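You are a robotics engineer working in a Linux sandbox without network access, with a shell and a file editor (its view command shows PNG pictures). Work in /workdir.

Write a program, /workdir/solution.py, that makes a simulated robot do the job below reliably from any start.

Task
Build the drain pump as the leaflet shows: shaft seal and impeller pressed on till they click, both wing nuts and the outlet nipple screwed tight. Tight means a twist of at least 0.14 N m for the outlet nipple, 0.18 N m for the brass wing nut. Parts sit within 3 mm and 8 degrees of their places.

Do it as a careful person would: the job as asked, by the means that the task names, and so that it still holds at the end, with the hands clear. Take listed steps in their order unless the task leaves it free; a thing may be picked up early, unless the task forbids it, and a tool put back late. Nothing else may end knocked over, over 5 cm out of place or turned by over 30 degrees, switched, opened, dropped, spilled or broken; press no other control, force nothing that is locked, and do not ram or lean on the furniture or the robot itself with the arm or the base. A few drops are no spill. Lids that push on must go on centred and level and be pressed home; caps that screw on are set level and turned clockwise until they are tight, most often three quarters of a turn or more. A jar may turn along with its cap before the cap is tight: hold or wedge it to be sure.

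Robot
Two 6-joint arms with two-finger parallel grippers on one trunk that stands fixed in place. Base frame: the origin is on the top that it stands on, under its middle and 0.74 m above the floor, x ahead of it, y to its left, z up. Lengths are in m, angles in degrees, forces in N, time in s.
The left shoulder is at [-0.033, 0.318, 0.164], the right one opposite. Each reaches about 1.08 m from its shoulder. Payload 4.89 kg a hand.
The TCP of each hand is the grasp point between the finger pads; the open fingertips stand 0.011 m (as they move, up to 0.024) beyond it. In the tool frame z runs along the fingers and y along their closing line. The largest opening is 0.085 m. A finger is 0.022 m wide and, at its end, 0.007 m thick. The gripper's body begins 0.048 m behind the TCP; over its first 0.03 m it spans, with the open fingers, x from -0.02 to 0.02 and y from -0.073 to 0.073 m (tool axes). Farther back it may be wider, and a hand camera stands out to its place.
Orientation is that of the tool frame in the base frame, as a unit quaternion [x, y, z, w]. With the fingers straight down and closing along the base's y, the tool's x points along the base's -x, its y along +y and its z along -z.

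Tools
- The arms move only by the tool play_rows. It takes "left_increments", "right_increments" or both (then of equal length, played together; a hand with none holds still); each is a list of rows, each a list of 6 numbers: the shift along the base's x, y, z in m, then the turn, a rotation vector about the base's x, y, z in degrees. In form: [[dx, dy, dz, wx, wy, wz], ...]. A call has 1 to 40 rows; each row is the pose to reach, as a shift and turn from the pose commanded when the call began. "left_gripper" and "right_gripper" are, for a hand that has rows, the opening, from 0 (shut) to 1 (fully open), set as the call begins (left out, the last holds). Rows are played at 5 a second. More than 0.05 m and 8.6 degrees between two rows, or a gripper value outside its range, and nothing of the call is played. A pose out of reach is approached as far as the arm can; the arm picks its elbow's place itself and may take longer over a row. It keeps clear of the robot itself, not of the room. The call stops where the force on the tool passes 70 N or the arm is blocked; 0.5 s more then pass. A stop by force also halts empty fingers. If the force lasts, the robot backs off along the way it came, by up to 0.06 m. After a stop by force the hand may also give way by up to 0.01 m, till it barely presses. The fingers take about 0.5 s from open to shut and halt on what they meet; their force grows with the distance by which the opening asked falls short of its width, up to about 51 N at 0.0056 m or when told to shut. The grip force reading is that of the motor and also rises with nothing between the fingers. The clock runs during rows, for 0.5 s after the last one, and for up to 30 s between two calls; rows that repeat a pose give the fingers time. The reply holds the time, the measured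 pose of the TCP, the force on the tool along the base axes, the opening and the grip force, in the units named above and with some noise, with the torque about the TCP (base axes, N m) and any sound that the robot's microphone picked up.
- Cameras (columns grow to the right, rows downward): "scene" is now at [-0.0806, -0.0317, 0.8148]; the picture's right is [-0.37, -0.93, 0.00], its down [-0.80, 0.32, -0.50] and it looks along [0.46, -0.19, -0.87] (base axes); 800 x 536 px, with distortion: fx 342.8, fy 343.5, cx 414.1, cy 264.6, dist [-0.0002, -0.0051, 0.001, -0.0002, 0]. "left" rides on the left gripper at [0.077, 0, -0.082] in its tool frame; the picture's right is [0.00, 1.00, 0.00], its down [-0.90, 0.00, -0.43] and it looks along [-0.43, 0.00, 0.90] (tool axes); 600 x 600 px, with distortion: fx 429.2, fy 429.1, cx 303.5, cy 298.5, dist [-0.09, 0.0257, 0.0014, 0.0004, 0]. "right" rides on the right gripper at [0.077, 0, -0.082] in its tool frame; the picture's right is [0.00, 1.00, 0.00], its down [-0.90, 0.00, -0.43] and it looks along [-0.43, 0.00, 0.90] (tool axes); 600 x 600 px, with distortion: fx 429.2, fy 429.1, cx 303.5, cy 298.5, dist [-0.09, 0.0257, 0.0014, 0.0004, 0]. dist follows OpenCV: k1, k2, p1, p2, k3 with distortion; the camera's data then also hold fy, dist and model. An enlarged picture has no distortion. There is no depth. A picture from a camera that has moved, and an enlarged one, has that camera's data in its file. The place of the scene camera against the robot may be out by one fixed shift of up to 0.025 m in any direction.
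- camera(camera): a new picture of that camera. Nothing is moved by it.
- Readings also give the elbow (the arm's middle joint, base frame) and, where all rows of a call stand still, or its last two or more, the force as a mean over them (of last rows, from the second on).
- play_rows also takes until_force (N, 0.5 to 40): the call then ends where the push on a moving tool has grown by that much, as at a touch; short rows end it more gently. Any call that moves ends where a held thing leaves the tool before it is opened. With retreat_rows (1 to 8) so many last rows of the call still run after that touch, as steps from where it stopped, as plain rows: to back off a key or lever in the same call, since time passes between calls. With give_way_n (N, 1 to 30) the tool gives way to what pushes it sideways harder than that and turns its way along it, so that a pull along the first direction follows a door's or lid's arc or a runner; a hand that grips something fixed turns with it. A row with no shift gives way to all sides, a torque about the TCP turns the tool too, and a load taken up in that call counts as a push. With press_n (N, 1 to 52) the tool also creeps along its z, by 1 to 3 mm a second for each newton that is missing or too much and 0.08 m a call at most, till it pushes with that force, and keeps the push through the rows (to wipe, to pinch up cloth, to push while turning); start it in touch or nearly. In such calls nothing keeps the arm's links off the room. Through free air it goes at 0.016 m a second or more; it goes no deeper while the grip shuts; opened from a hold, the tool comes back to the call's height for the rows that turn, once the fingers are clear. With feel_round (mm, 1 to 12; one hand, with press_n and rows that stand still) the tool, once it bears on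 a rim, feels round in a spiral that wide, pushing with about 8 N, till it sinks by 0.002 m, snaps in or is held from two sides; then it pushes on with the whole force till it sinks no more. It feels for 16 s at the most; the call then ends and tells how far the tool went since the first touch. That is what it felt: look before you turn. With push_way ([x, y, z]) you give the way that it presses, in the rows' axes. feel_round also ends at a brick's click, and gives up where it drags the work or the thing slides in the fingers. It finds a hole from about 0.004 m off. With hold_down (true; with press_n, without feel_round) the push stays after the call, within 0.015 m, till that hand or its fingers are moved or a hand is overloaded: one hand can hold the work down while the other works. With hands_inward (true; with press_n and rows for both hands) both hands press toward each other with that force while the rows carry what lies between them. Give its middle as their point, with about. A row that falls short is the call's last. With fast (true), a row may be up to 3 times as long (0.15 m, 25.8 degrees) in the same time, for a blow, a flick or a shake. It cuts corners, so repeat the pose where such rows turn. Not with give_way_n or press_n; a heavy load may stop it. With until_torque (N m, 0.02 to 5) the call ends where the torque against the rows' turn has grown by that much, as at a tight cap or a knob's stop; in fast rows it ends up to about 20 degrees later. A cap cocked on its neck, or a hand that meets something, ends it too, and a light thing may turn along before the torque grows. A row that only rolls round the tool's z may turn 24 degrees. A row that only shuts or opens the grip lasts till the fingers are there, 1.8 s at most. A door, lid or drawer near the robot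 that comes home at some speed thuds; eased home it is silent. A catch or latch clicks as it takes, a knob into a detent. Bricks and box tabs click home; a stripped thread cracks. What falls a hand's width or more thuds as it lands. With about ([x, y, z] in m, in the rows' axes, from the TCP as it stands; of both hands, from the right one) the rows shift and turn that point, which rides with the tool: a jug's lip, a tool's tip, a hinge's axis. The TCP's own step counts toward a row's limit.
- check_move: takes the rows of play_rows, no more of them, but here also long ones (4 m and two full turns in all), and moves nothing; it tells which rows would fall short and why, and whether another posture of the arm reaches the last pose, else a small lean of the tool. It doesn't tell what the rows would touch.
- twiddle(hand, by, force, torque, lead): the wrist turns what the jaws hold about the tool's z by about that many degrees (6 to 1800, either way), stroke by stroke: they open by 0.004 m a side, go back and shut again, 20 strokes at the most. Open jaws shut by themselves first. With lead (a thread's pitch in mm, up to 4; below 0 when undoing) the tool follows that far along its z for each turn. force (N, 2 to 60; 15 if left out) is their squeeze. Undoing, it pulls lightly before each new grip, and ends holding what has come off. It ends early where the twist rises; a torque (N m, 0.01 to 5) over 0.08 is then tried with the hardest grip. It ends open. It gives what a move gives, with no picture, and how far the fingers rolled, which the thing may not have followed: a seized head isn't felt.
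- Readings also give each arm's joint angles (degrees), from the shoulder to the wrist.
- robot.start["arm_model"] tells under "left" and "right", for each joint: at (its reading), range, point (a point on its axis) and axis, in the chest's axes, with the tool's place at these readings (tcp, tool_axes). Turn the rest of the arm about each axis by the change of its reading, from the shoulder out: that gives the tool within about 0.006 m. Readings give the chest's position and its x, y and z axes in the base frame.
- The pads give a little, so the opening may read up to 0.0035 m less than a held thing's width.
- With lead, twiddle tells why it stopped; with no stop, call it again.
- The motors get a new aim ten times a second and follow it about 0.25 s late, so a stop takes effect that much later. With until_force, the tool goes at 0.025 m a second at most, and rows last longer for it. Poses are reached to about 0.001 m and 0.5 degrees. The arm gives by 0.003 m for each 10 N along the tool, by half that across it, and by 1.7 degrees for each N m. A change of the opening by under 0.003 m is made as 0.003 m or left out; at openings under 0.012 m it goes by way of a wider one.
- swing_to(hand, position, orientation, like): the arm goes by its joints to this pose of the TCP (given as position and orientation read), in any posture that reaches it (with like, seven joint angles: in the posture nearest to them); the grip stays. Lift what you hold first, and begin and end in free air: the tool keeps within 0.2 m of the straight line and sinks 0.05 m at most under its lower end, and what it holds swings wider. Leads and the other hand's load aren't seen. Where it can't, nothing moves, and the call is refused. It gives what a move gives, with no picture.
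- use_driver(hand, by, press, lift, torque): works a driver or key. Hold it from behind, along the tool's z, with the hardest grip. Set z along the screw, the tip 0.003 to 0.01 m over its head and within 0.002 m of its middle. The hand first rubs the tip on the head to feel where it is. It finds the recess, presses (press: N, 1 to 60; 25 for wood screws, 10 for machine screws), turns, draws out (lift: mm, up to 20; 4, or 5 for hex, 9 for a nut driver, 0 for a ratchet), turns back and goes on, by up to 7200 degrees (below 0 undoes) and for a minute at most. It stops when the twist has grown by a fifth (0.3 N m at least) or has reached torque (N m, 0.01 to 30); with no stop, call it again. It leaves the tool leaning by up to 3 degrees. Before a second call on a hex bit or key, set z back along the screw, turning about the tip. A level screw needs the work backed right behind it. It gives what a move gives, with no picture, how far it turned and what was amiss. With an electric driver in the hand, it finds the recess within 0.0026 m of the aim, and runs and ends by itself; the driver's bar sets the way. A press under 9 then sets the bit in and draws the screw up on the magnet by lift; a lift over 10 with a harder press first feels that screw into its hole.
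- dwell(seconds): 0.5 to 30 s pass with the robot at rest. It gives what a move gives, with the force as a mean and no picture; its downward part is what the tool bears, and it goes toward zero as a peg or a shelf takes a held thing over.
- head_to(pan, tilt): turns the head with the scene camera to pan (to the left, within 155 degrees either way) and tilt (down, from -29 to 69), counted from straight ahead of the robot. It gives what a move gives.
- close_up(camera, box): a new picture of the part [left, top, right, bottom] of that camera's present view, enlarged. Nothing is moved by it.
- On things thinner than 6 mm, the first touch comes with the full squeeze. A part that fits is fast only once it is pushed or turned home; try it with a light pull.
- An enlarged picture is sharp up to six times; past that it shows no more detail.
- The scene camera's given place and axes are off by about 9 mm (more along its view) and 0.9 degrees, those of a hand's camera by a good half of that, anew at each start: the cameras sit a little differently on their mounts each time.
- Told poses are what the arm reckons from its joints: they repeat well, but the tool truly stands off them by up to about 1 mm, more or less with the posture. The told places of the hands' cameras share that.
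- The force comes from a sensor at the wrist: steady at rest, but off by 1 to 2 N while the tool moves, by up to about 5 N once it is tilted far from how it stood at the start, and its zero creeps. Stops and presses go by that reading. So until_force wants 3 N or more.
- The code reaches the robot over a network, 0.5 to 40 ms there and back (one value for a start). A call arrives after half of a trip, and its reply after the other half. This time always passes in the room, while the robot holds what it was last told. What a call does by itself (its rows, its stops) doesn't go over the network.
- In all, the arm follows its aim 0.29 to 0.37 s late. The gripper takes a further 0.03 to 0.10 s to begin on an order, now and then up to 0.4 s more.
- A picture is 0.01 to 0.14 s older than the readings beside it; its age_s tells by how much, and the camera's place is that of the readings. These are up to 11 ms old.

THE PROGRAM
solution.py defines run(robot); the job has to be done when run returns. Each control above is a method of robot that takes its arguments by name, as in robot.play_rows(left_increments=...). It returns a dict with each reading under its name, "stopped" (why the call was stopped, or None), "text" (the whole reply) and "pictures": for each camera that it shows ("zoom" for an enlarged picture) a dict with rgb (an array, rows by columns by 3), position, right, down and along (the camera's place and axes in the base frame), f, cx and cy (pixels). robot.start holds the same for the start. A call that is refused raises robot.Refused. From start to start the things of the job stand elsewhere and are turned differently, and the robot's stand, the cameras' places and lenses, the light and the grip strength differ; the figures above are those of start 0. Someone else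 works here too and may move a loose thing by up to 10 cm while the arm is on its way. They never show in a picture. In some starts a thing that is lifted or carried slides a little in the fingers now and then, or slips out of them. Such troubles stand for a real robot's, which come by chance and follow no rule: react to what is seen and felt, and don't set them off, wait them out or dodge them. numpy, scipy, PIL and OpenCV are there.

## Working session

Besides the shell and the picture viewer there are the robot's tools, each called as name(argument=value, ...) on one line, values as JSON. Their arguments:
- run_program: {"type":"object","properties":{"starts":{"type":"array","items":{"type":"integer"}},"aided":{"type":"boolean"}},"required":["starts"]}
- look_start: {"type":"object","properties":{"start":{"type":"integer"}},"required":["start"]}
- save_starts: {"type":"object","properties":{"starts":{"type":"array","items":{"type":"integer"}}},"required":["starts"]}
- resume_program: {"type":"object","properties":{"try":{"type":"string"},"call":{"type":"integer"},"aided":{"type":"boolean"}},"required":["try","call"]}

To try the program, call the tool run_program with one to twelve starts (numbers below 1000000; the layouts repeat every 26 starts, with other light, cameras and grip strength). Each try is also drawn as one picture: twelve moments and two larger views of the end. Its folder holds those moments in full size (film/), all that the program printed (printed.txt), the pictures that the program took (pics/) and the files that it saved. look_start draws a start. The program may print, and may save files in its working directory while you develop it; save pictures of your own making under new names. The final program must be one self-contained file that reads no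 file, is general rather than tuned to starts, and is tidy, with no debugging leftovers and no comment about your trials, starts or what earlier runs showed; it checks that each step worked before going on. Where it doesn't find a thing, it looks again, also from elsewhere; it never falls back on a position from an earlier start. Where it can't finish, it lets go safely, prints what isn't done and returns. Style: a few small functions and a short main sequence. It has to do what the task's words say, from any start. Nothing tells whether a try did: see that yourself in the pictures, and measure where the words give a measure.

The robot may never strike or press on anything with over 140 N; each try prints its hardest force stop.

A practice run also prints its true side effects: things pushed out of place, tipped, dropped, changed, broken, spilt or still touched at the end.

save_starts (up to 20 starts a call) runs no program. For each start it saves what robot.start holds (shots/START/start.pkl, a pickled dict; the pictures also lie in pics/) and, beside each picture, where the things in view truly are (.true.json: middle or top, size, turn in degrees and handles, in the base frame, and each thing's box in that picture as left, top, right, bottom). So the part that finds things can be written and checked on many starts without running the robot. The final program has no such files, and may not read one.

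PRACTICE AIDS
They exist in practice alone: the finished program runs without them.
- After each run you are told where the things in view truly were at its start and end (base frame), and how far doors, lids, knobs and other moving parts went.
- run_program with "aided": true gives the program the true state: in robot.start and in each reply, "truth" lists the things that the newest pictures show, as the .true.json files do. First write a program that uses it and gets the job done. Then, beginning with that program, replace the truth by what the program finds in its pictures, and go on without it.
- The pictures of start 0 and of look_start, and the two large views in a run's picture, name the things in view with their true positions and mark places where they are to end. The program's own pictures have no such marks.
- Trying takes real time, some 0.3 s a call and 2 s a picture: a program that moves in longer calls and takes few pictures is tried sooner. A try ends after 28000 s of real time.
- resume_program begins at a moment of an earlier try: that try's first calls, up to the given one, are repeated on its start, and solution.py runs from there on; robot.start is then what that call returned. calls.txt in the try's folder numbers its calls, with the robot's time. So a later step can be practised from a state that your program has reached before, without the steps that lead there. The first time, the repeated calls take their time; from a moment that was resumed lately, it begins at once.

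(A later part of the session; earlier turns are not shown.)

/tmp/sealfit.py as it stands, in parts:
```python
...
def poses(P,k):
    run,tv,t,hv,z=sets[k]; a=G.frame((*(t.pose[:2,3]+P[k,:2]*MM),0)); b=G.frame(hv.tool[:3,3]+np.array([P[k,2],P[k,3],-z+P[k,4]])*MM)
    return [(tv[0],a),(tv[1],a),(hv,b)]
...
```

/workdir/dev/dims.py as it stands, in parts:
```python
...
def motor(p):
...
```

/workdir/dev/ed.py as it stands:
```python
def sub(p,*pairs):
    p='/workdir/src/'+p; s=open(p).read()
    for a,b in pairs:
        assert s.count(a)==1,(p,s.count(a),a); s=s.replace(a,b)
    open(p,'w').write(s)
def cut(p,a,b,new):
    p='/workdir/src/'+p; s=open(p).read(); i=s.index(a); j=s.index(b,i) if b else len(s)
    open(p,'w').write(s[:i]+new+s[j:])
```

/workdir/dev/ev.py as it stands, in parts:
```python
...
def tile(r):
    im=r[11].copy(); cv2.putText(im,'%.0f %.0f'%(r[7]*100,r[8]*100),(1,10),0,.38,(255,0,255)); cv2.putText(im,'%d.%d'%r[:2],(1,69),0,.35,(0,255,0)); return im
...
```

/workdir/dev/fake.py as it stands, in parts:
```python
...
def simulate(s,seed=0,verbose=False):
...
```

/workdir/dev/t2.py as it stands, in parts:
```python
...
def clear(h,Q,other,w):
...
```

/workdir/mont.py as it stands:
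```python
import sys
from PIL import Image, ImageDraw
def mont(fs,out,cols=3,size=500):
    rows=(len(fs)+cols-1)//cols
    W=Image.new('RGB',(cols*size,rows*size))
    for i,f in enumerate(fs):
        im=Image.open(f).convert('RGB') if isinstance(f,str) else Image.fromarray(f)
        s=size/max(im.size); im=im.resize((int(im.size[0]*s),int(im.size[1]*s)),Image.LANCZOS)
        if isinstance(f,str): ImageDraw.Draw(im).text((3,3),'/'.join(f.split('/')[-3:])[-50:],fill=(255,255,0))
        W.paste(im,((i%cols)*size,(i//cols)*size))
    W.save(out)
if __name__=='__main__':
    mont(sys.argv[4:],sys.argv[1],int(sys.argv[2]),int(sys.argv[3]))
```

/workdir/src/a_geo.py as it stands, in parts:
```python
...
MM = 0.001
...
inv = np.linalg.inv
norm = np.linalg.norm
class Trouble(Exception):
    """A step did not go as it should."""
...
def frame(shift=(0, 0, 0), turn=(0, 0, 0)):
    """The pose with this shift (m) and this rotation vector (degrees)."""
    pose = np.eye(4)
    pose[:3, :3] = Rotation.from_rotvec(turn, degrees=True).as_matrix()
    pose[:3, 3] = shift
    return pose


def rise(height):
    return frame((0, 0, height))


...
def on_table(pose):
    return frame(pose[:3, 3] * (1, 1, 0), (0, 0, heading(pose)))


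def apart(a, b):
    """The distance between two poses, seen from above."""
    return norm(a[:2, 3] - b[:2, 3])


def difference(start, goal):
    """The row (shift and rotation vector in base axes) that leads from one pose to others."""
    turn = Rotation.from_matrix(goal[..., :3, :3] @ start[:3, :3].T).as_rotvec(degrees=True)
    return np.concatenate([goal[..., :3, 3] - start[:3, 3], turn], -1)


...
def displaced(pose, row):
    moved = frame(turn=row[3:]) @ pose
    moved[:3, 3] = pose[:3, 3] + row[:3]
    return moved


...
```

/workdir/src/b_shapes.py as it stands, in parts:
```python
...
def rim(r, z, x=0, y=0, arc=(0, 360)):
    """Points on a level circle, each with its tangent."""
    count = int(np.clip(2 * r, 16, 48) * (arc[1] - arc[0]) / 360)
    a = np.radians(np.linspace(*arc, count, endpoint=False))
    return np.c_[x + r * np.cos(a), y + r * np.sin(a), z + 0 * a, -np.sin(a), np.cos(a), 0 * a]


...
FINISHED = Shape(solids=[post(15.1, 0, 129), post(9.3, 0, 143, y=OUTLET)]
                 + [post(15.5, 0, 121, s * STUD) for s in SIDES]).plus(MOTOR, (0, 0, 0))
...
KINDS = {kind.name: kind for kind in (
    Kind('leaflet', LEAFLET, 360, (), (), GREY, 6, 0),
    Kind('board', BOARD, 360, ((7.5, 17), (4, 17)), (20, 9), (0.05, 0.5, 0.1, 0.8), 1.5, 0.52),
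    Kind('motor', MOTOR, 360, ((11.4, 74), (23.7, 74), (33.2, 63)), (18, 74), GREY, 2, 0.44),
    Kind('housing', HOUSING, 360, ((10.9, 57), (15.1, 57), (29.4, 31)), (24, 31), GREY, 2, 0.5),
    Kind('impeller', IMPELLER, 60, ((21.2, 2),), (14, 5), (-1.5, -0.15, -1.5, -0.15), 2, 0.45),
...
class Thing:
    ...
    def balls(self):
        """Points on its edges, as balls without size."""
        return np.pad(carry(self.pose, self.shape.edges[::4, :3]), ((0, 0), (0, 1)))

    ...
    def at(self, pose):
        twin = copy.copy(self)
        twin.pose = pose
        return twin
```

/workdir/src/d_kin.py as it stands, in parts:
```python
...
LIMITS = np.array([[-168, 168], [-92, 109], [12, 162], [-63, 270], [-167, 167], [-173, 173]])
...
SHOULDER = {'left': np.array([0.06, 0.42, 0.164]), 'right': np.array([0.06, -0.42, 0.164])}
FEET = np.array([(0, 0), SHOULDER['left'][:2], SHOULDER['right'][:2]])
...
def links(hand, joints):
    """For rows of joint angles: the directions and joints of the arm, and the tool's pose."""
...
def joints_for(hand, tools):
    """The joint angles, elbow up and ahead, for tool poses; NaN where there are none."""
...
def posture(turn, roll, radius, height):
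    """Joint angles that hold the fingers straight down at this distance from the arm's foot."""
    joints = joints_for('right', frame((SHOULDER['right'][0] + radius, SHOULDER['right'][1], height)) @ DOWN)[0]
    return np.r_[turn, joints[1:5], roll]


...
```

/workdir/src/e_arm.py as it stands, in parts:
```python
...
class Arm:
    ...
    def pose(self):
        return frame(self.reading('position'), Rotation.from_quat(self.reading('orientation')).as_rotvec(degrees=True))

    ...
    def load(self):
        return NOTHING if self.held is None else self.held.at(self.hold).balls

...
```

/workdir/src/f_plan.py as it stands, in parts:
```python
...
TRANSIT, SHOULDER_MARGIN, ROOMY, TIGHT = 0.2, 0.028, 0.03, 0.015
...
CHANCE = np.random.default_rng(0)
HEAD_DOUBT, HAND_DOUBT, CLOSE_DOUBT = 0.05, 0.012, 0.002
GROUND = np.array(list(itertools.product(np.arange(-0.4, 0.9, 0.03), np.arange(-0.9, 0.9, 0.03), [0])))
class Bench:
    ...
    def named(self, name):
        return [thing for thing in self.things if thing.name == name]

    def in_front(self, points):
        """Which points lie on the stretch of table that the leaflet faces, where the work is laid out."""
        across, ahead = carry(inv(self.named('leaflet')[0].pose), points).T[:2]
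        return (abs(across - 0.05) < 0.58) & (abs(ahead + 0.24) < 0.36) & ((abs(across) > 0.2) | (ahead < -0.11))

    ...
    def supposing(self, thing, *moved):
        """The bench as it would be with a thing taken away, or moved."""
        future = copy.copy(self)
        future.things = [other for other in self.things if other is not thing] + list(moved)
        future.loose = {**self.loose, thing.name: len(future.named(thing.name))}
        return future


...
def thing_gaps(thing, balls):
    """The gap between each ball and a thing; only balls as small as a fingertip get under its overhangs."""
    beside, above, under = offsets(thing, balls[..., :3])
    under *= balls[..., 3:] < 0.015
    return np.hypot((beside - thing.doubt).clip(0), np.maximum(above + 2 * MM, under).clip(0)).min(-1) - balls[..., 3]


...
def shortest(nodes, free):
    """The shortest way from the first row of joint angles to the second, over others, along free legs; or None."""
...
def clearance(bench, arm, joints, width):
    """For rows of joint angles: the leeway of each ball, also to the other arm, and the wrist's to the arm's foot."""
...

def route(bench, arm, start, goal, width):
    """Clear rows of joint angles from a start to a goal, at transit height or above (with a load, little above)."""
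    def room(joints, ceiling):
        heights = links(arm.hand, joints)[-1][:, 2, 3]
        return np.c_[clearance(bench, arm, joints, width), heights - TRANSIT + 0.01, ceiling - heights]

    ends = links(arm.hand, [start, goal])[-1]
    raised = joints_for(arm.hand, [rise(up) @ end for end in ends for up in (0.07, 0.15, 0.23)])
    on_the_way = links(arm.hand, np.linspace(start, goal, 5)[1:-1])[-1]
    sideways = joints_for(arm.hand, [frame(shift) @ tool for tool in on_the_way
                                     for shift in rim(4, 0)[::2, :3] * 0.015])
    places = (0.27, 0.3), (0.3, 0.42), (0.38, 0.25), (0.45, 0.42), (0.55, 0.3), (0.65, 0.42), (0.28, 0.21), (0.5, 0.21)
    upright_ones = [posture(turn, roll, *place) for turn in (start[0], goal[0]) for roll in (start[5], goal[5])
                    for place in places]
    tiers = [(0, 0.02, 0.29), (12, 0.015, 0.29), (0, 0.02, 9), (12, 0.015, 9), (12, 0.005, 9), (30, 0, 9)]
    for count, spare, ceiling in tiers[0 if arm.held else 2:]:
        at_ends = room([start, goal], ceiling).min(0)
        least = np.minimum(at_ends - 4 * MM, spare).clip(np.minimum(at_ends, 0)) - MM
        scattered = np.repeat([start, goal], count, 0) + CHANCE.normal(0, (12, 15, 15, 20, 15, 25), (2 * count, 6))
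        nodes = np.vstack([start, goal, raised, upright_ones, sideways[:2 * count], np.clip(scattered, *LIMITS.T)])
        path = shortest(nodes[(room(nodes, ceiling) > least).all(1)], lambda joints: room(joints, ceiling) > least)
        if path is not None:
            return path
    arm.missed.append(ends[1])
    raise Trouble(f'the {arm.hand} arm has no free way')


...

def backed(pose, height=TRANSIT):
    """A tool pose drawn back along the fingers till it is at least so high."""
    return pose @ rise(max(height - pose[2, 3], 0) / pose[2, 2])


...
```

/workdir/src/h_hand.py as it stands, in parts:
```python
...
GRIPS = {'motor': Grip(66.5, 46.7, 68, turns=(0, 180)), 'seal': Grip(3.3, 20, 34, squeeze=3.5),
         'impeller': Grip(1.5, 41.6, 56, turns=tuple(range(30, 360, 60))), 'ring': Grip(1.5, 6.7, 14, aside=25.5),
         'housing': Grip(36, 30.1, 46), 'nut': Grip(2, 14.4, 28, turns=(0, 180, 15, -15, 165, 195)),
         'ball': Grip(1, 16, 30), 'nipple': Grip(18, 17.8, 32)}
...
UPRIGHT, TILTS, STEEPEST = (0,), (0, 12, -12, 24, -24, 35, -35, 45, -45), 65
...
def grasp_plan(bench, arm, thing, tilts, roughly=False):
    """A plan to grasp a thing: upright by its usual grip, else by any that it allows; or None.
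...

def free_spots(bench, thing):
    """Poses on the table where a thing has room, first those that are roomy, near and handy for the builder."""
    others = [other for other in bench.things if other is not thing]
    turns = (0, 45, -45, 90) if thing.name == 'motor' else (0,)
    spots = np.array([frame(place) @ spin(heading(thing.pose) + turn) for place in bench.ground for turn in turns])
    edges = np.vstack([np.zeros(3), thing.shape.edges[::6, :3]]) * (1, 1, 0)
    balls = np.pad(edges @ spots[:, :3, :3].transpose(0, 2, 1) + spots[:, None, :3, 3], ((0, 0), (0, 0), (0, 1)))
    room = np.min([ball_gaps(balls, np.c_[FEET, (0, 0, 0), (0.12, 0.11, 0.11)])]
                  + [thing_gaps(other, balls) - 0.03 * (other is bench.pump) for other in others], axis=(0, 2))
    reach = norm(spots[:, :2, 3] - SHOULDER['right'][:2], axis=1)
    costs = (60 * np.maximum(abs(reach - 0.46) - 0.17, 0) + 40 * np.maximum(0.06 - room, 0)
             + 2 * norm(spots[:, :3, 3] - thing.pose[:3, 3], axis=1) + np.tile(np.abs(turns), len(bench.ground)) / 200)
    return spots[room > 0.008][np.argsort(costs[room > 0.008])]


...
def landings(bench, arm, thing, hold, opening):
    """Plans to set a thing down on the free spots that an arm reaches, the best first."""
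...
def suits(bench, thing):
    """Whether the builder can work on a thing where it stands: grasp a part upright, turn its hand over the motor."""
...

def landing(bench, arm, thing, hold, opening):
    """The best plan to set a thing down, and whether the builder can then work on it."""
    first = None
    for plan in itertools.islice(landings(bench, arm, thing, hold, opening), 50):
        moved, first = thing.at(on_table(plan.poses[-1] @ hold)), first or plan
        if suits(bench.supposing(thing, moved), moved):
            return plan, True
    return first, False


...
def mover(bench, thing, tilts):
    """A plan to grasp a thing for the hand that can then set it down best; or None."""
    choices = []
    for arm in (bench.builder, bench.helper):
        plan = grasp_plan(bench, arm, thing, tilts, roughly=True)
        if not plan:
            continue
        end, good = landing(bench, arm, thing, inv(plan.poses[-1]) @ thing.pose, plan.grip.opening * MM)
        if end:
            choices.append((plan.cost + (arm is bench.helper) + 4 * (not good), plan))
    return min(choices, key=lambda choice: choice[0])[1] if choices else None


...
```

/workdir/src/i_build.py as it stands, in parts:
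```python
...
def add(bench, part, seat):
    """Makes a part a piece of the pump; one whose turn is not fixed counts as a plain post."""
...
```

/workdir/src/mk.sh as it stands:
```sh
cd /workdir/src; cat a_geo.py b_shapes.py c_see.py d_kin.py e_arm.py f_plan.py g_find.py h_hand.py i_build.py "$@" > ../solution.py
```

View /tmp/m.png

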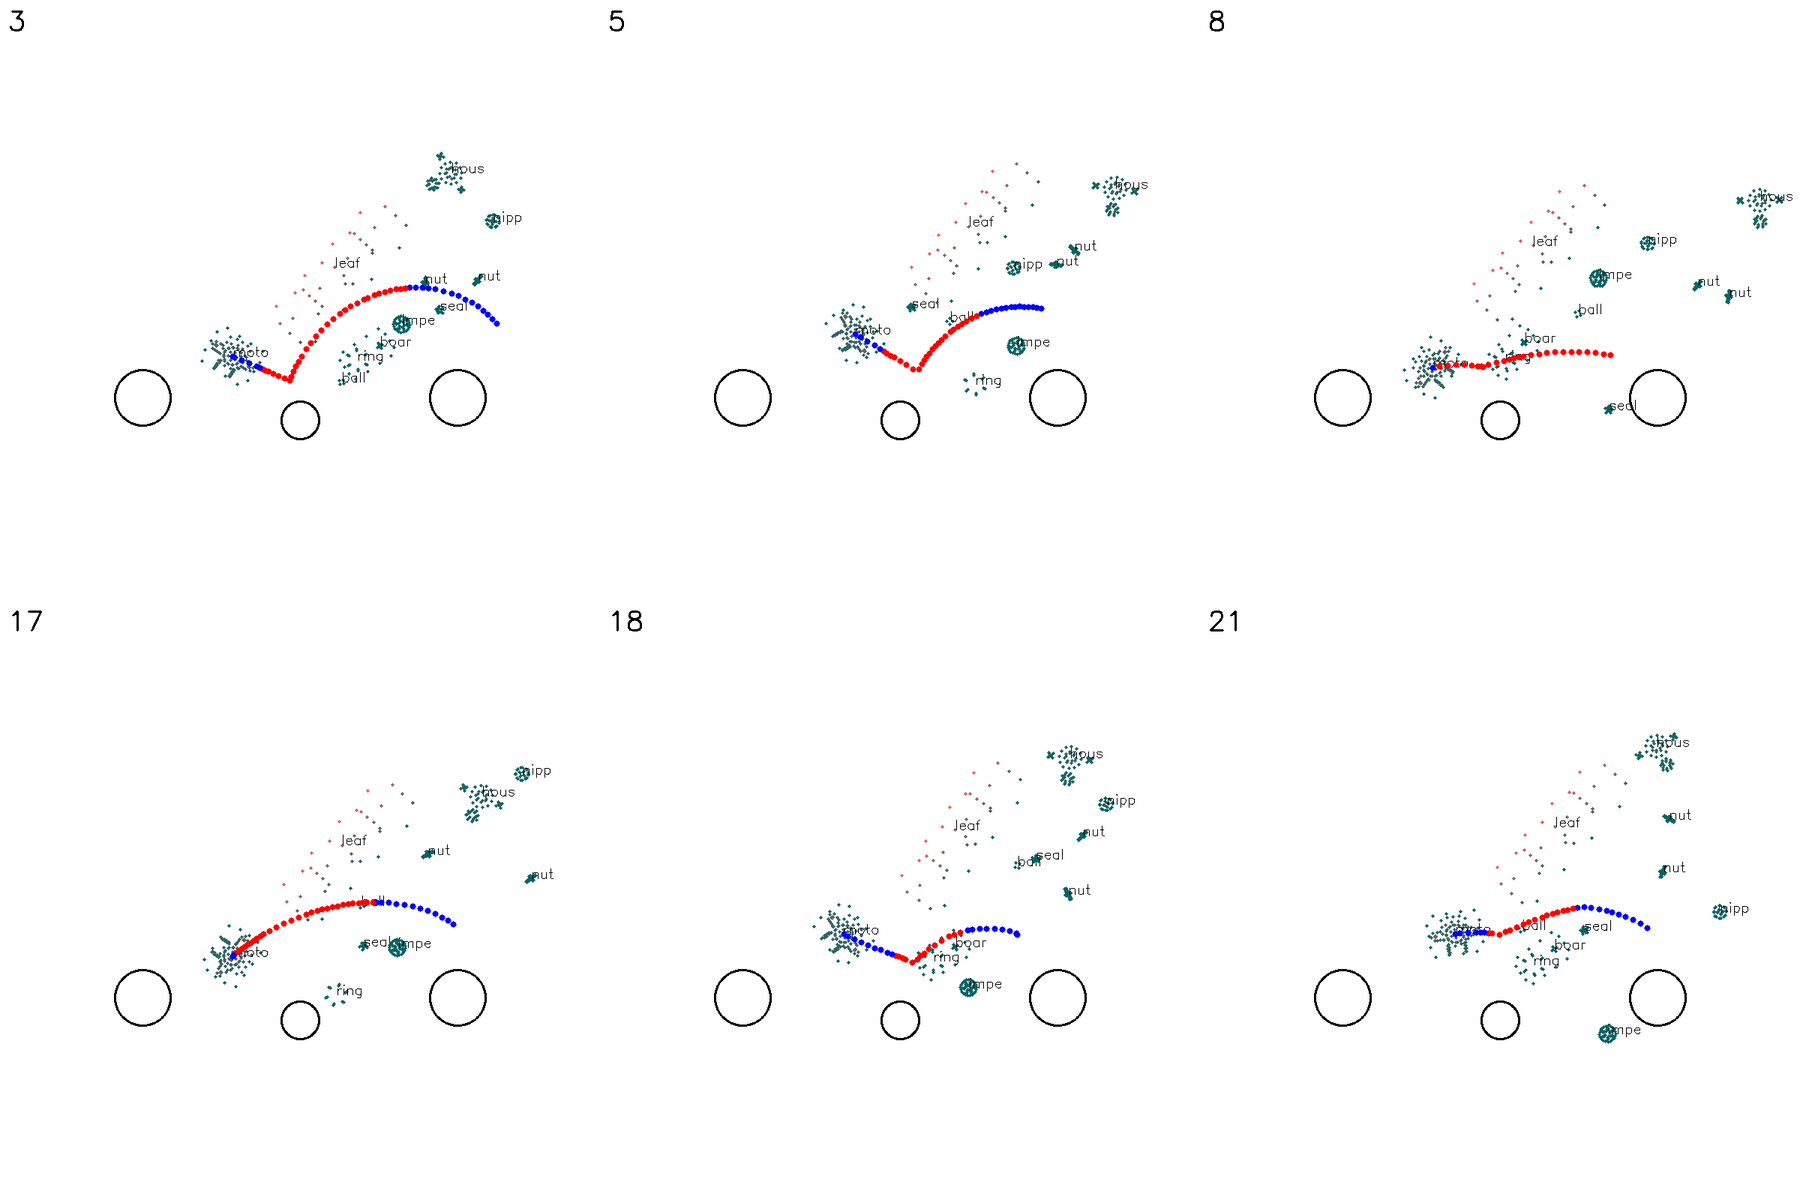

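```bash
cd /workdir && rm -rf src_bak_069 && cp -r src src_bak_069 && python - <<'E'
import sys; sys.path.insert(0,'dev')
from ed import *
cut('f_plan.py','def route(','def backed(','''def drops(arm, tools, level):
    """How far tool poses must go along the fingers for the load to be no higher than a level."""
    lowest = np.min(tools[:, 2, :3] @ arm.load[:, :3].T, 1) + tools[:, 2, 3]
    return np.maximum(lowest - level, 0) / -tools[:, 2, 2]


def let_down(arm, tools, depths):
    """The joint angles for tool poses that are moved along the fingers."""
    return joints_for(arm.hand, tools + depths[:, None, None] * tools[:, :, 2:3] * (0, 0, 0, 1))


def route(bench, arm, start, goal, width):
    """Clear rows of joint angles from a start to a goal, at transit height or above (with a load, little above).

    The heavy motor goes, if it can, where there is room to keep it close over the table."""
    def room(joints, ceiling, level=None):
        tools = links(arm.hand, joints)[-1]
        gaps = np.c_[clearance(bench, arm, joints, width), tools[:, 2, 3] - TRANSIT + 0.01, ceiling - tools[:, 2, 3]]
        if level is None:
            return gaps
        return np.c_[gaps, clearance(bench, arm, let_down(arm, tools, drops(arm, tools, level)), width)]

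    ends = links(arm.hand, [start, goal])[-1]
    raised = joints_for(arm.hand, [rise(up) @ end for end in ends for up in (0.07, 0.15, 0.23)])
    on_the_way = links(arm.hand, np.linspace(start, goal, 5)[1:-1])[-1]
    sideways = joints_for(arm.hand, [frame(shift) @ tool for tool in on_the_way
                                     for shift in rim(4, 0)[::2, :3] * 0.015])
    places = (0.27, 0.3), (0.3, 0.42), (0.38, 0.25), (0.45, 0.42), (0.55, 0.3), (0.65, 0.42), (0.28, 0.21), (0.5, 0.21)
    upright_ones = [posture(turn, roll, *place) for turn in (start[0], goal[0]) for roll in (start[5], goal[5])
                    for place in places]
    tiers = [(300, 0.012, 0.29, 0.05), (300, 0.012, 0.29, 0.085), (0, 0.02, 0.29), (12, 0.015, 0.29),
             (0, 0.02, 9), (12, 0.015, 9), (12, 0.005, 9), (30, 0, 9)]
    for count, spare, *bounds in tiers[4 if not arm.held else 0 if arm.held.name == 'motor' else 2:]:
        at_ends = room([start, goal], *bounds).min(0)
        least = np.minimum(at_ends - 4 * MM, spare).clip(np.minimum(at_ends, 0)) - MM
        scattered = np.repeat([start, goal], count, 0) + CHANCE.normal(0, (12, 15, 15, 20, 15, 25), (2 * count, 6))
        if len(bounds) > 1:
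            rows = np.linspace(0, difference(*ends), count) + CHANCE.normal(0, (0.07, 0.07, 0, 0, 0, 50), (count, 6))
            scattered = joints_for(arm.hand, [displaced(ends[0], row) for row in rows])
        nodes = np.vstack([start, goal, raised, upright_ones, sideways[:2 * count], np.clip(scattered, *LIMITS.T)])
        path = shortest(nodes[(room(nodes, *bounds) > least).all(1)], lambda joints: room(joints, *bounds) > least)
        if path is not None:
            return path
    arm.missed.append(ends[1])
    raise Trouble(f'the {arm.hand} arm has no free way')


def kept_low(bench, arm, path):
    """A loaded arm's path, let down along the fingers as far as there is room, also over things not yet found."""
    tools, depths, free = links(arm.hand, path)[-1], np.zeros(len(path)), np.ones(len(path), bool)
    unfound = [KINDS[name].shape.height for name, count in bench.loose.items() if len(bench.named(name)) < count]
    least = np.minimum(clearance(bench, arm, path, arm.width) - 4 * MM, 0.01)
    for level in np.arange(0.018 + max([0.007, *unfound]), tools[:, 2, 3].max(), 0.012)[::-1]:
        deeper = drops(arm, tools, level)
        free &= (clearance(bench, arm, let_down(arm, tools, deeper), arm.width) > least).all(1)
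        depths[free] = deeper[free]
    index = np.arange(len(path))
    joints = let_down(arm, tools, (depths + 0.014 * np.maximum(abs(index - index[:, None]) - 1, 0)).min(1))
    return np.where(np.isnan(joints), path, joints)


''')
E
OMP_NUM_THREADS=1 OPENBLAS_NUM_THREADS=1 python dev/mp.py 3 5 8 17 18 21
```

```text
L5 cpu=42 {} ['MOTOR rows 63 high 24 max 0.14'] 
L8 cpu=14 {} ['MOTOR rows 53 high 31 max 0.12'] 
L17 cpu=58 {} ['MOTOR rows 65 high 30 max 0.28'] 
L3 cpu=74 {} ['MOTOR rows 72 high 31 max 0.23'] 
L18 cpu=38 {} ['MOTOR rows 51 high 14 max 0.13'] 
L21 cpu=12 {} ['MOTOR rows 49 high 0 max 0.04'] 
```

View /tmp/m.png

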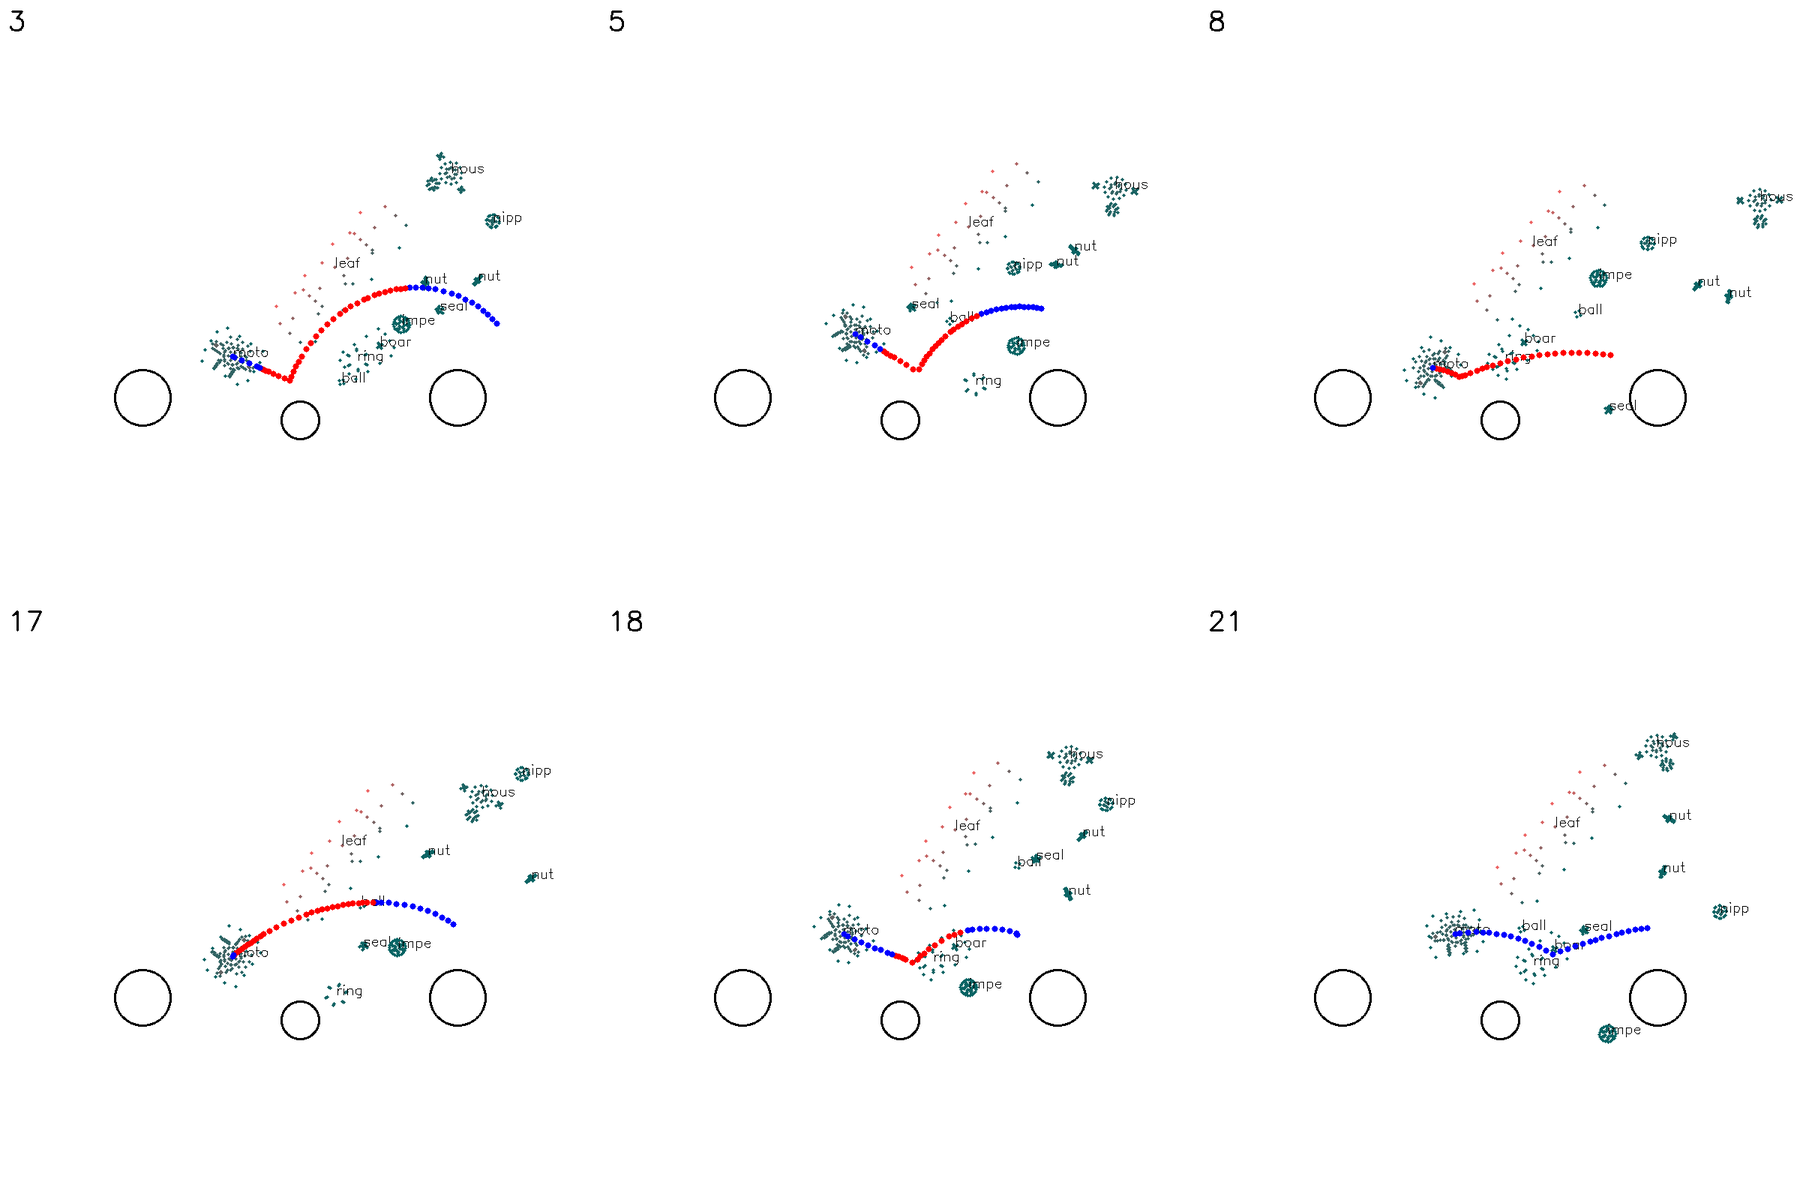

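```bash
cd /workdir && cp src/f_plan.py /tmp/f_plan_low.py && cp src_bak_069/f_plan.py src/ && cat > /tmp/t.py <<'E'
import sys; sys.path.insert(0,'/workdir/dev')
import fake,numpy as np,io,contextlib,time
from multiprocessing import Pool
_lib=fake.lib; OUT=[]
def lib(*a):
    g=_lib(*a); globals().update({k:v for k,v in g.items() if not k.startswith('__')})
    def probe(b):
        m=b.named('motor')[0]; m.doubt=.002; fs=g['free_spots']
        OUT.append('motor %s'%m.pose[:2,3].round(2))
        feet=[t.balls[t.balls[:,2]<.02,:2] for t in b.things]; sides=ConvexHull(np.vstack([FEET,*feet])).equations
        b.ground=GROUND[b.in_front(GROUND)&(norm(GROUND-m.pose[:3,3],axis=1)<.42)]
        for arm in (b.builder,b.helper):
            p=grasp_plan(b,arm,m,TILTS[:3],roughly=True)
            if not p: OUT.append(arm.hand+' no grasp'); continue
            hold=inv(p.poses[-1])@m.pose; n=0; seen=set()
            for k,pl in enumerate(landings(b,arm,m,hold,.068)):
                if k>150 or n>5: break
                mv=m.at(on_table(pl.poses[-1]@hold)); key=tuple(mv.pose[:2,3].round(2))
                if key in seen or not suits(b.supposing(m,mv),mv): continue
                seen.add(key); n+=1; B=mv.balls*(1,1,0,1)
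                rm=min((thing_gaps(o,B).min().round(3),o.name) for o in b.things if o is not m)
                OUT.append('   %s #%d %s d=%.2f r=%.2f room %.3f %s hull %.2f cost %.1f'%(arm.hand,k,mv.pose[:2,3].round(2),apart(mv.pose,m.pose),norm(mv.pose[:2,3]-SHOULDER['right'][:2]),*rm,(mv.pose[:2,3]@sides[:,:2].T+sides[:,2]).max(),pl.cost))
    g['STEPS']=g['STEPS'][:2]+(('p',probe),); return g
fake.lib=lib
def one(s):
    OUT.clear(); o=io.StringIO()
    with contextlib.redirect_stdout(o): fake.simulate(s)
    print('L%d'%s,'\n'.join(OUT),o.getvalue()[-500:] if 'CRASH' in o.getvalue() else '',flush=True)
with Pool(2) as p: p.map(one,[3,5,8,17,18,21],1)
E
OMP_NUM_THREADS=1 OPENBLAS_NUM_THREADS=1 python /tmp/t.py
```

```text
L3 motor [ 0.26 -0.53]
   right #0 [ 0.26 -0.63] d=0.10 r=0.29 room 0.087 nut hull 0.05 cost 0.3
   right #1 [ 0.29 -0.63] d=0.11 r=0.31 room 0.072 nut hull 0.05 cost 0.3
   right #2 [ 0.32 -0.63] d=0.12 r=0.33 room 0.065 nut hull 0.06 cost 0.2
   right #3 [ 0.26 -0.66] d=0.13 r=0.31 room 0.112 nut hull 0.08 cost 0.3
   right #4 [ 0.23 -0.66] d=0.14 r=0.29 room 0.129 nut hull 0.07 cost 0.3
   right #5 [ 0.29 -0.66] d=0.14 r=0.33 room 0.101 nut hull 0.08 cost 0.3
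left no grasp 
L5 motor [ 0.3  -0.37]
   right #0 [ 0.32 -0.57] d=0.20 r=0.30 room 0.066 nut hull 0.05 cost 0.6
   right #1 [ 0.29 -0.6 ] d=0.23 r=0.29 room 0.107 nut hull 0.08 cost 0.8
   right #2 [ 0.32 -0.6 ] d=0.23 r=0.32 room 0.083 nut hull 0.07 cost 0.5
   right #3 [ 0.35 -0.6 ] d=0.23 r=0.34 room 0.064 nut hull 0.06 cost 0.4
   right #4 [ 0.29 -0.63] d=0.26 r=0.31 room 0.126 nut hull 0.11 cost 0.5
   right #5 [ 0.32 -0.63] d=0.26 r=0.33 room 0.105 nut hull 0.10 cost 0.4
   left #0 [ 0.29 -0.24] d=0.13 r=0.29 room 0.012 impeller hull -0.17 cost 1.8
   left #2 [ 0.17 -0.12] d=0.28 r=0.32 room 0.019 ring hull -0.15 cost 2.0
   left #4 [ 0.17 -0.15] d=0.26 r=0.29 room 0.009 ball hull -0.15 cost 2.0
   left #6 [ 0.26 -0.21] d=0.17 r=0.29 room 0.009 ball hull -0.18 cost 1.9
   left #11 [ 0.14 -0.15] d=0.27 r=0.28 room 0.019 ring hull -0.12 cost 2.0
   left #12 [ 0.17 -0.09] d=0.31 r=0.35 room 0.025 ring hull -0.16 cost 1.2 
L17 motor [ 0.26 -0.41]
right no grasp
   left #0 [ 0.32 -0.3 ] d=0.12 r=0.29 room 0.035 impeller hull -0.18 cost 0.8
   left #1 [ 0.35 -0.39] d=0.09 r=0.29 room 0.022 nut hull -0.18 cost 1.0
   left #3 [ 0.32 -0.27] d=0.15 r=0.30 room 0.025 impeller hull -0.16 cost 0.8
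   left #5 [ 0.32 -0.33] d=0.10 r=0.28 room 0.039 impeller hull -0.19 cost 0.8
   left #7 [ 0.35 -0.27] d=0.17 r=0.33 room 0.020 ball hull -0.14 cost 1.0
   left #8 [ 0.35 -0.36] d=0.10 r=0.30 room 0.020 nut hull -0.19 cost 0.9 
L8 motor [ 0.17 -0.3 ]
right no grasp
   left #0 [-0.16 -0.24] d=0.34 r=0.28 room 0.100 seal hull 0.18 cost 3.4
   left #4 [ 0.35 -0.39] d=0.20 r=0.29 room 0.014 nipple hull -0.12 cost 0.7
   left #6 [-0.16 -0.27] d=0.34 r=0.27 room 0.089 seal hull 0.18 cost 3.3
   left #8 [-0.13 -0.24] d=0.31 r=0.26 room 0.071 seal hull 0.15 cost 2.6
   left #11 [ 0.35 -0.36] d=0.19 r=0.30 room 0.005 impeller hull -0.14 cost 0.8
   left #18 [ 0.32 -0.39] d=0.17 r=0.26 room 0.044 nipple hull -0.14 cost 0.3  ~~~~~~~~^^^^^^^
  File "i_build", line 414, in run
  File "i_build", line 369, in withdraw
  File "e_arm", line 66, in lift
  File "e_arm", line 63, in shift
  File "e_arm", line 47, in play
  File "/workdir/dev/fake.py", line 67, in play_rows
    assert np.isfinite(q).all(),('unreachable',h,r.step,r.q[h].round(),p[:3,3])
           ~~~~~~~~~~~~~~~~~~^^
AssertionError: ('unreachable', 'left', 'probe', array([ 68.,  67.,  14., 111.,  87.,  -6.]), array([ 0.28834297, -0.54981408,  0.2481674 ]))


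L18 motor [ 0.23 -0.31]
   right #0 [ 0.35 -0.6 ] d=0.31 r=0.34 room 0.061 nut hull 0.09 cost 0.3
   right #1 [ 0.26 -0.63] d=0.32 r=0.29 room 0.097 nut hull 0.15 cost 0.3
   right #2 [ 0.29 -0.63] d=0.33 r=0.31 room 0.087 nut hull 0.14 cost 0.3
   right #3 [ 0.38 -0.6 ] d=0.33 r=0.37 room 0.067 nut hull 0.08 cost 0.2
   right #4 [ 0.32 -0.63] d=0.33 r=0.33 room 0.085 nut hull 0.13 cost 0.3
   right #5 [ 0.29 -0.6 ] d=0.30 r=0.29 room 0.058 nut hull 0.11 cost 0.3
   left #1 [-0.16 -0.24] d=0.39 r=0.28 room 0.138 impeller hull 0.19 cost 2.3
   left #3 [0.23 0.09] d=0.40 r=0.54 room 0.054 board hull -0.07 cost 0.2
   left #8 [ 0.29 -0.24] d=0.10 r=0.29 room 0.029 board hull -0.23 cost 1.8
   left #11 [ 0.32 -0.27] d=0.10 r=0.30 room 0.025 ball hull -0.22 cost 1.5
   left #14 [0.2  0.09] d=0.40 r=0.53 room 0.043 board hull -0.09 cost 0.3
   left #17 [ 0.29 -0.27] d=0.08 r=0.27 room 0.036 ball hull -0.21 cost 1.7 
L21 motor [ 0.25 -0.39]
right no grasp
   left #0 [ 0.35 -0.3 ] d=0.14 r=0.31 room 0.038 nut hull -0.24 cost 1.2
   left #2 [ 0.38 -0.3 ] d=0.16 r=0.34 room 0.029 nut hull -0.22 cost 1.3
   left #7 [ 0.35 -0.27] d=0.16 r=0.33 room 0.036 leaflet hull -0.22 cost 1.2
   left #8 [ 0.41 -0.3 ] d=0.19 r=0.37 room 0.032 leaflet hull -0.20 cost 1.3
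   left #9 [ 0.35 -0.33] d=0.12 r=0.30 room 0.031 nut hull -0.25 cost 1.3
   left #10 [ 0.38 -0.27] d=0.18 r=0.35 room 0.029 leaflet hull -0.20 cost 1.4 
```

```bash
cd /workdir && python mont.py /tmp/m.png 3 660 $(for s in 3 5 8 17 18 21; do ls shots/$s/pics/*scene.png | head -1; done)
```

```text
(no output)
```

View /tmp/m.png

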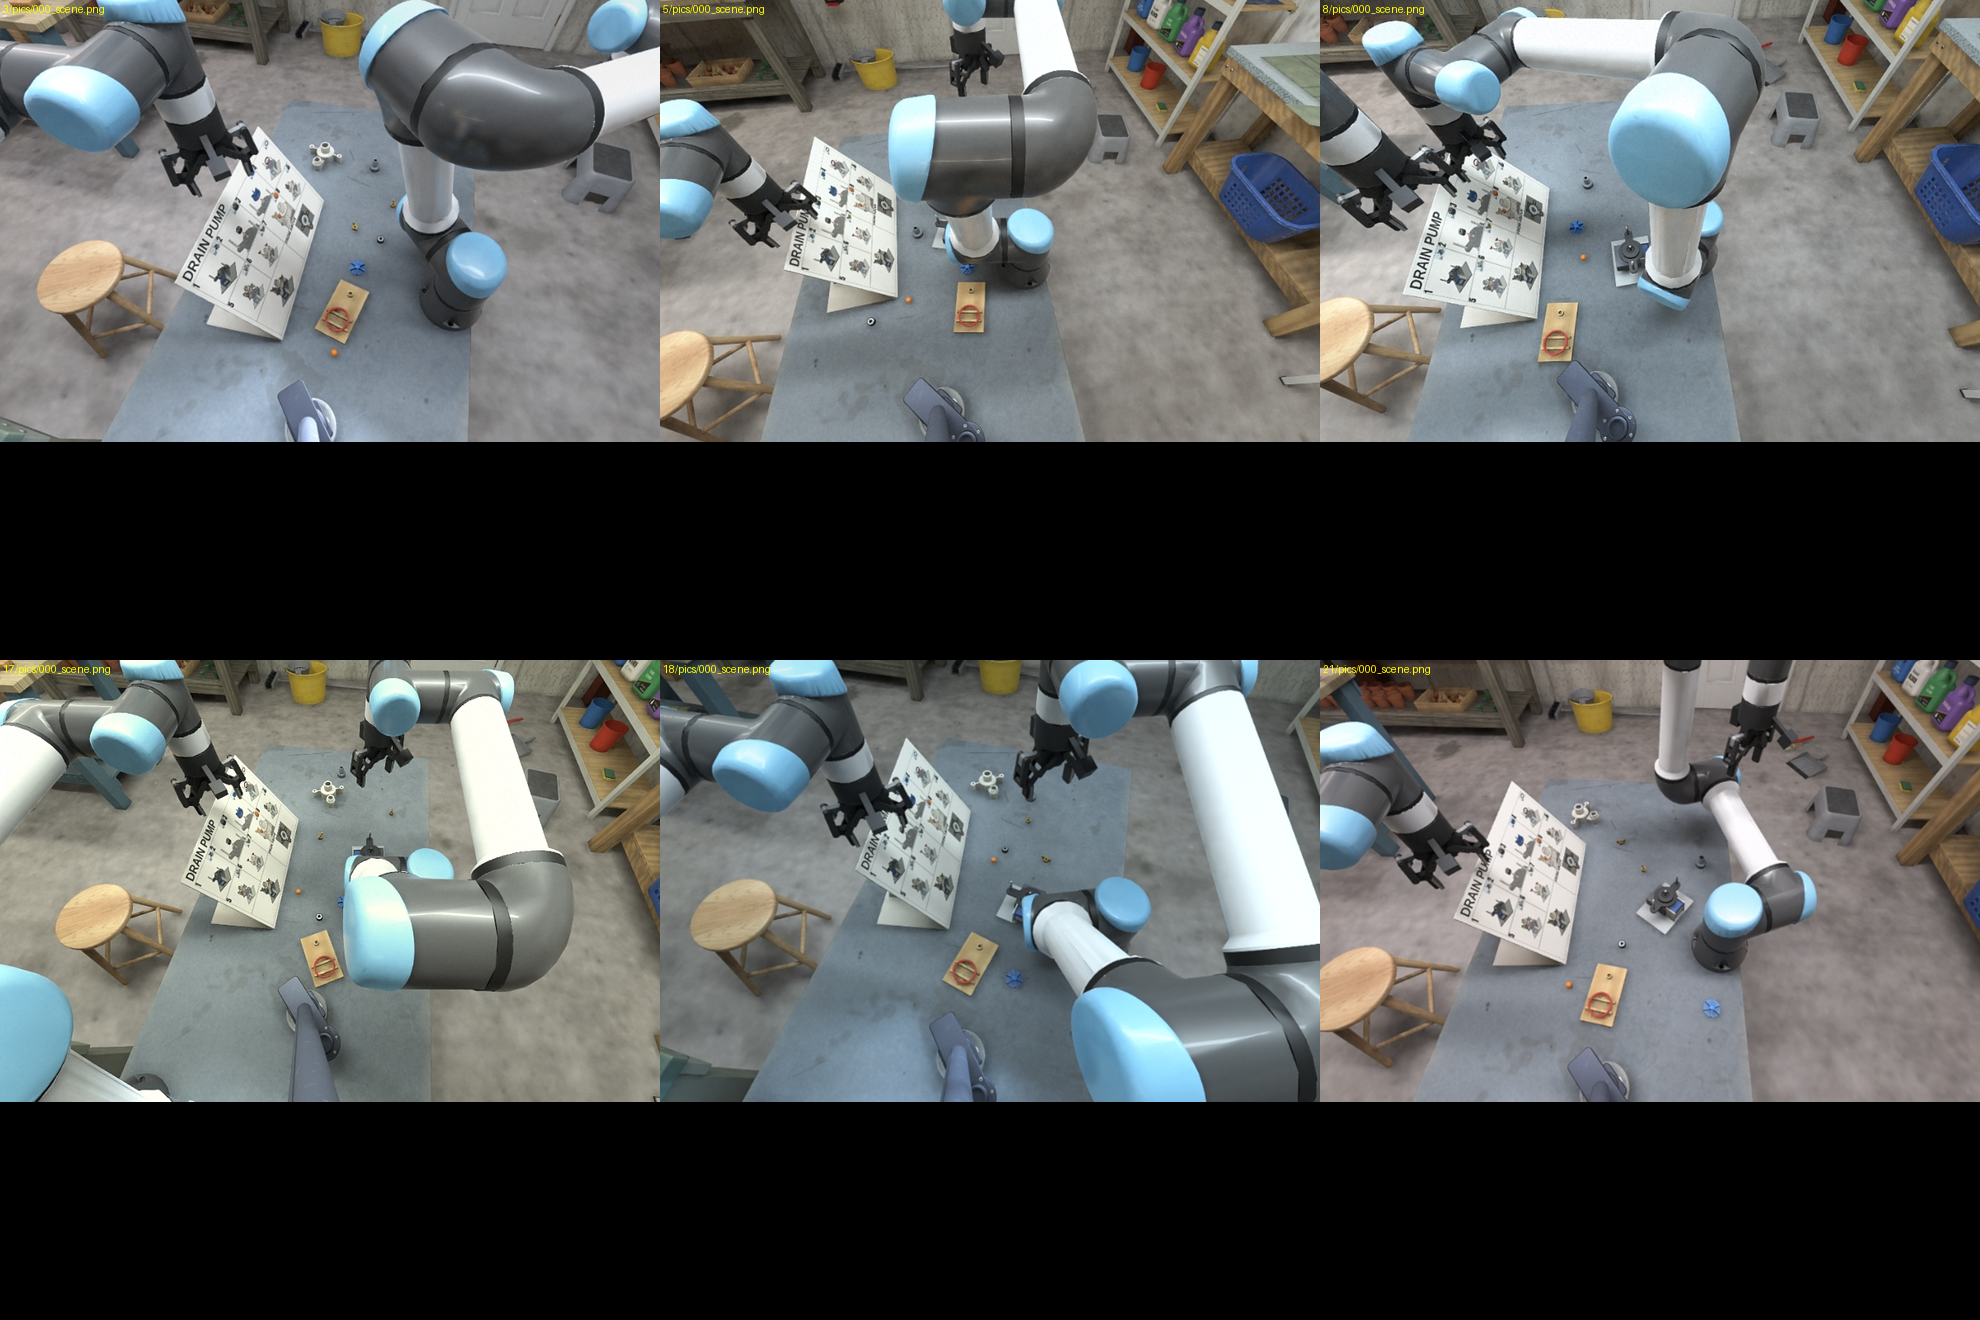

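```bash
cd /workdir; python - <<'E'
import glob,re,collections
n=0; C=collections.Counter(); slipstarts=0; mv=[]
for d in sorted(glob.glob('runs/0[345]*_start*')):
    r=int(d[5:8]); s=int(d.split('start')[1])
    if r not in (30,35,36,40,50,55,56,59): continue
    t=open(d+'/printed.txt').read(); n+=1
    f=re.findall(r'the (\w+) slipped',t); C.update(f); slipstarts+=bool(f)
    lg=glob.glob(d+'/log.txt')
    if lg and 'holds motor' in open(lg[0]).read() or not lg and s%26 in (3,5,8,11,12,17,18,19,21,25) or 'motor slipped' in t: mv.append('%d(L%d)%s'%(s,s%26,' SLIP' if 'motor slipped' in t else ''))
print(n,slipstarts,C); print(len(mv),mv)
E
```

```text
96 22 Counter({'nut': 16, 'housing': 7, 'motor': 4, 'seal': 3, 'ring': 3, 'impeller': 1})
38 ['31(L5)', '38(L12)', '41(L15)', '43(L17)', '44(L18)', '45(L19)', '47(L21)', '51(L25)', '55(L3)', '57(L5)', '60(L8)', '63(L11)', '64(L12)', '67(L15)', '69(L17)', '70(L18)', '71(L19)', '73(L21)', '77(L25)', '81(L3)', '83(L5)', '86(L8)', '89(L11)', '90(L12)', '93(L15) SLIP', '95(L17) SLIP', '96(L18)', '97(L19)', '103(L25)', '107(L3)', '109(L5)', '99(L21) SLIP', '112(L8)', '115(L11)', '116(L12)', '119(L15) SLIP', '121(L17)', '122(L18)']
```

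```bash
cd /workdir && python - <<'E'
import sys; sys.path.insert(0,'dev')
from ed import *
sub('h_hand.py',("""             + 2 * norm(spots[:, :3, 3] - thing.pose[:3, 3], axis=1) + np.tile(np.abs(turns), len(bench.ground)) / 200)
""","""             + haul(thing, spots) + np.tile(np.abs(turns), len(bench.ground)) / 200)
"""),
("""def free_spots(bench, thing):""","""def haul(thing, poses):
    \"\"\"The cost of carrying a thing to poses; it is high for the motor, which would do harm if it fell.\"\"\"
    return (6 if thing.name == 'motor' else 2) * norm(poses[..., :2, 3] - thing.pose[:2, 3], axis=-1)


def free_spots(bench, thing):"""),
("""def landing(bench, arm, thing, hold, opening):""","""def out_of_reach(bench, part):
    return not any(grasp_plan(bench, arm, part, TILTS[:7], roughly=True) for arm in (bench.builder, bench.helper))


def shuts_in(bench, motor):
    \"\"\"Whether the pump would keep both hands from a part that one of them could take without it.\"\"\"
    pump = motor.at(motor.pose)
    pump.shape, pump.doubt = FINISHED, CLOSE_DOUBT
    return any(out_of_reach(bench.supposing(motor, pump), part) and not out_of_reach(bench.supposing(motor), part)
               for part in bench.things if part.name in GRIPS and part is not motor)


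def landing(bench, arm, thing, hold, opening):"""),
("""        if suits(bench.supposing(thing, moved), moved):
""","""        future = bench.supposing(thing, moved)
        if suits(future, moved) and not (thing.name == 'motor' and shuts_in(future, moved)):
"""),
("plan.cost + (arm is bench.helper) + 4 * (not good), plan))","plan.cost + (arm is bench.helper) + haul(thing, end.poses[-1]) + 8 * (not good), plan))"))
E
OMP_NUM_THREADS=1 OPENBLAS_NUM_THREADS=1 python dev/mp.py 3 5 8 11 12 17 18 19 21 25 41 67
```

```text
L5 cpu=21 {} ['MOTOR rows 31 high 0 max 0.06'] 
L12 cpu=16 {} ['MOTOR rows 28 high 0 max 0.03'] 
L18 cpu=14 {} ['MOTOR rows 26 high 0 max 0.03'] 
L21 cpu=12 {} ['MOTOR rows 28 high 0 max 0.03'] 
L41 cpu=2 {} [] 
L67 cpu=3 {} [] 
L3 cpu=8 {} ['MOTOR rows 28 high 0 max 0.03'] 
L8 cpu=12 {} ['MOTOR rows 34 high 12 max 0.07'] 
L11 cpu=11 {} ['MOTOR rows 30 high 0 max 0.03'] 
L17 cpu=12 {} ['MOTOR rows 28 high 0 max 0.03'] 
L19 cpu=16 {} ['MOTOR rows 28 high 0 max 0.03'] 
L25 cpu=12 {} ['MOTOR rows 29 high 3 max 0.07'] 
```

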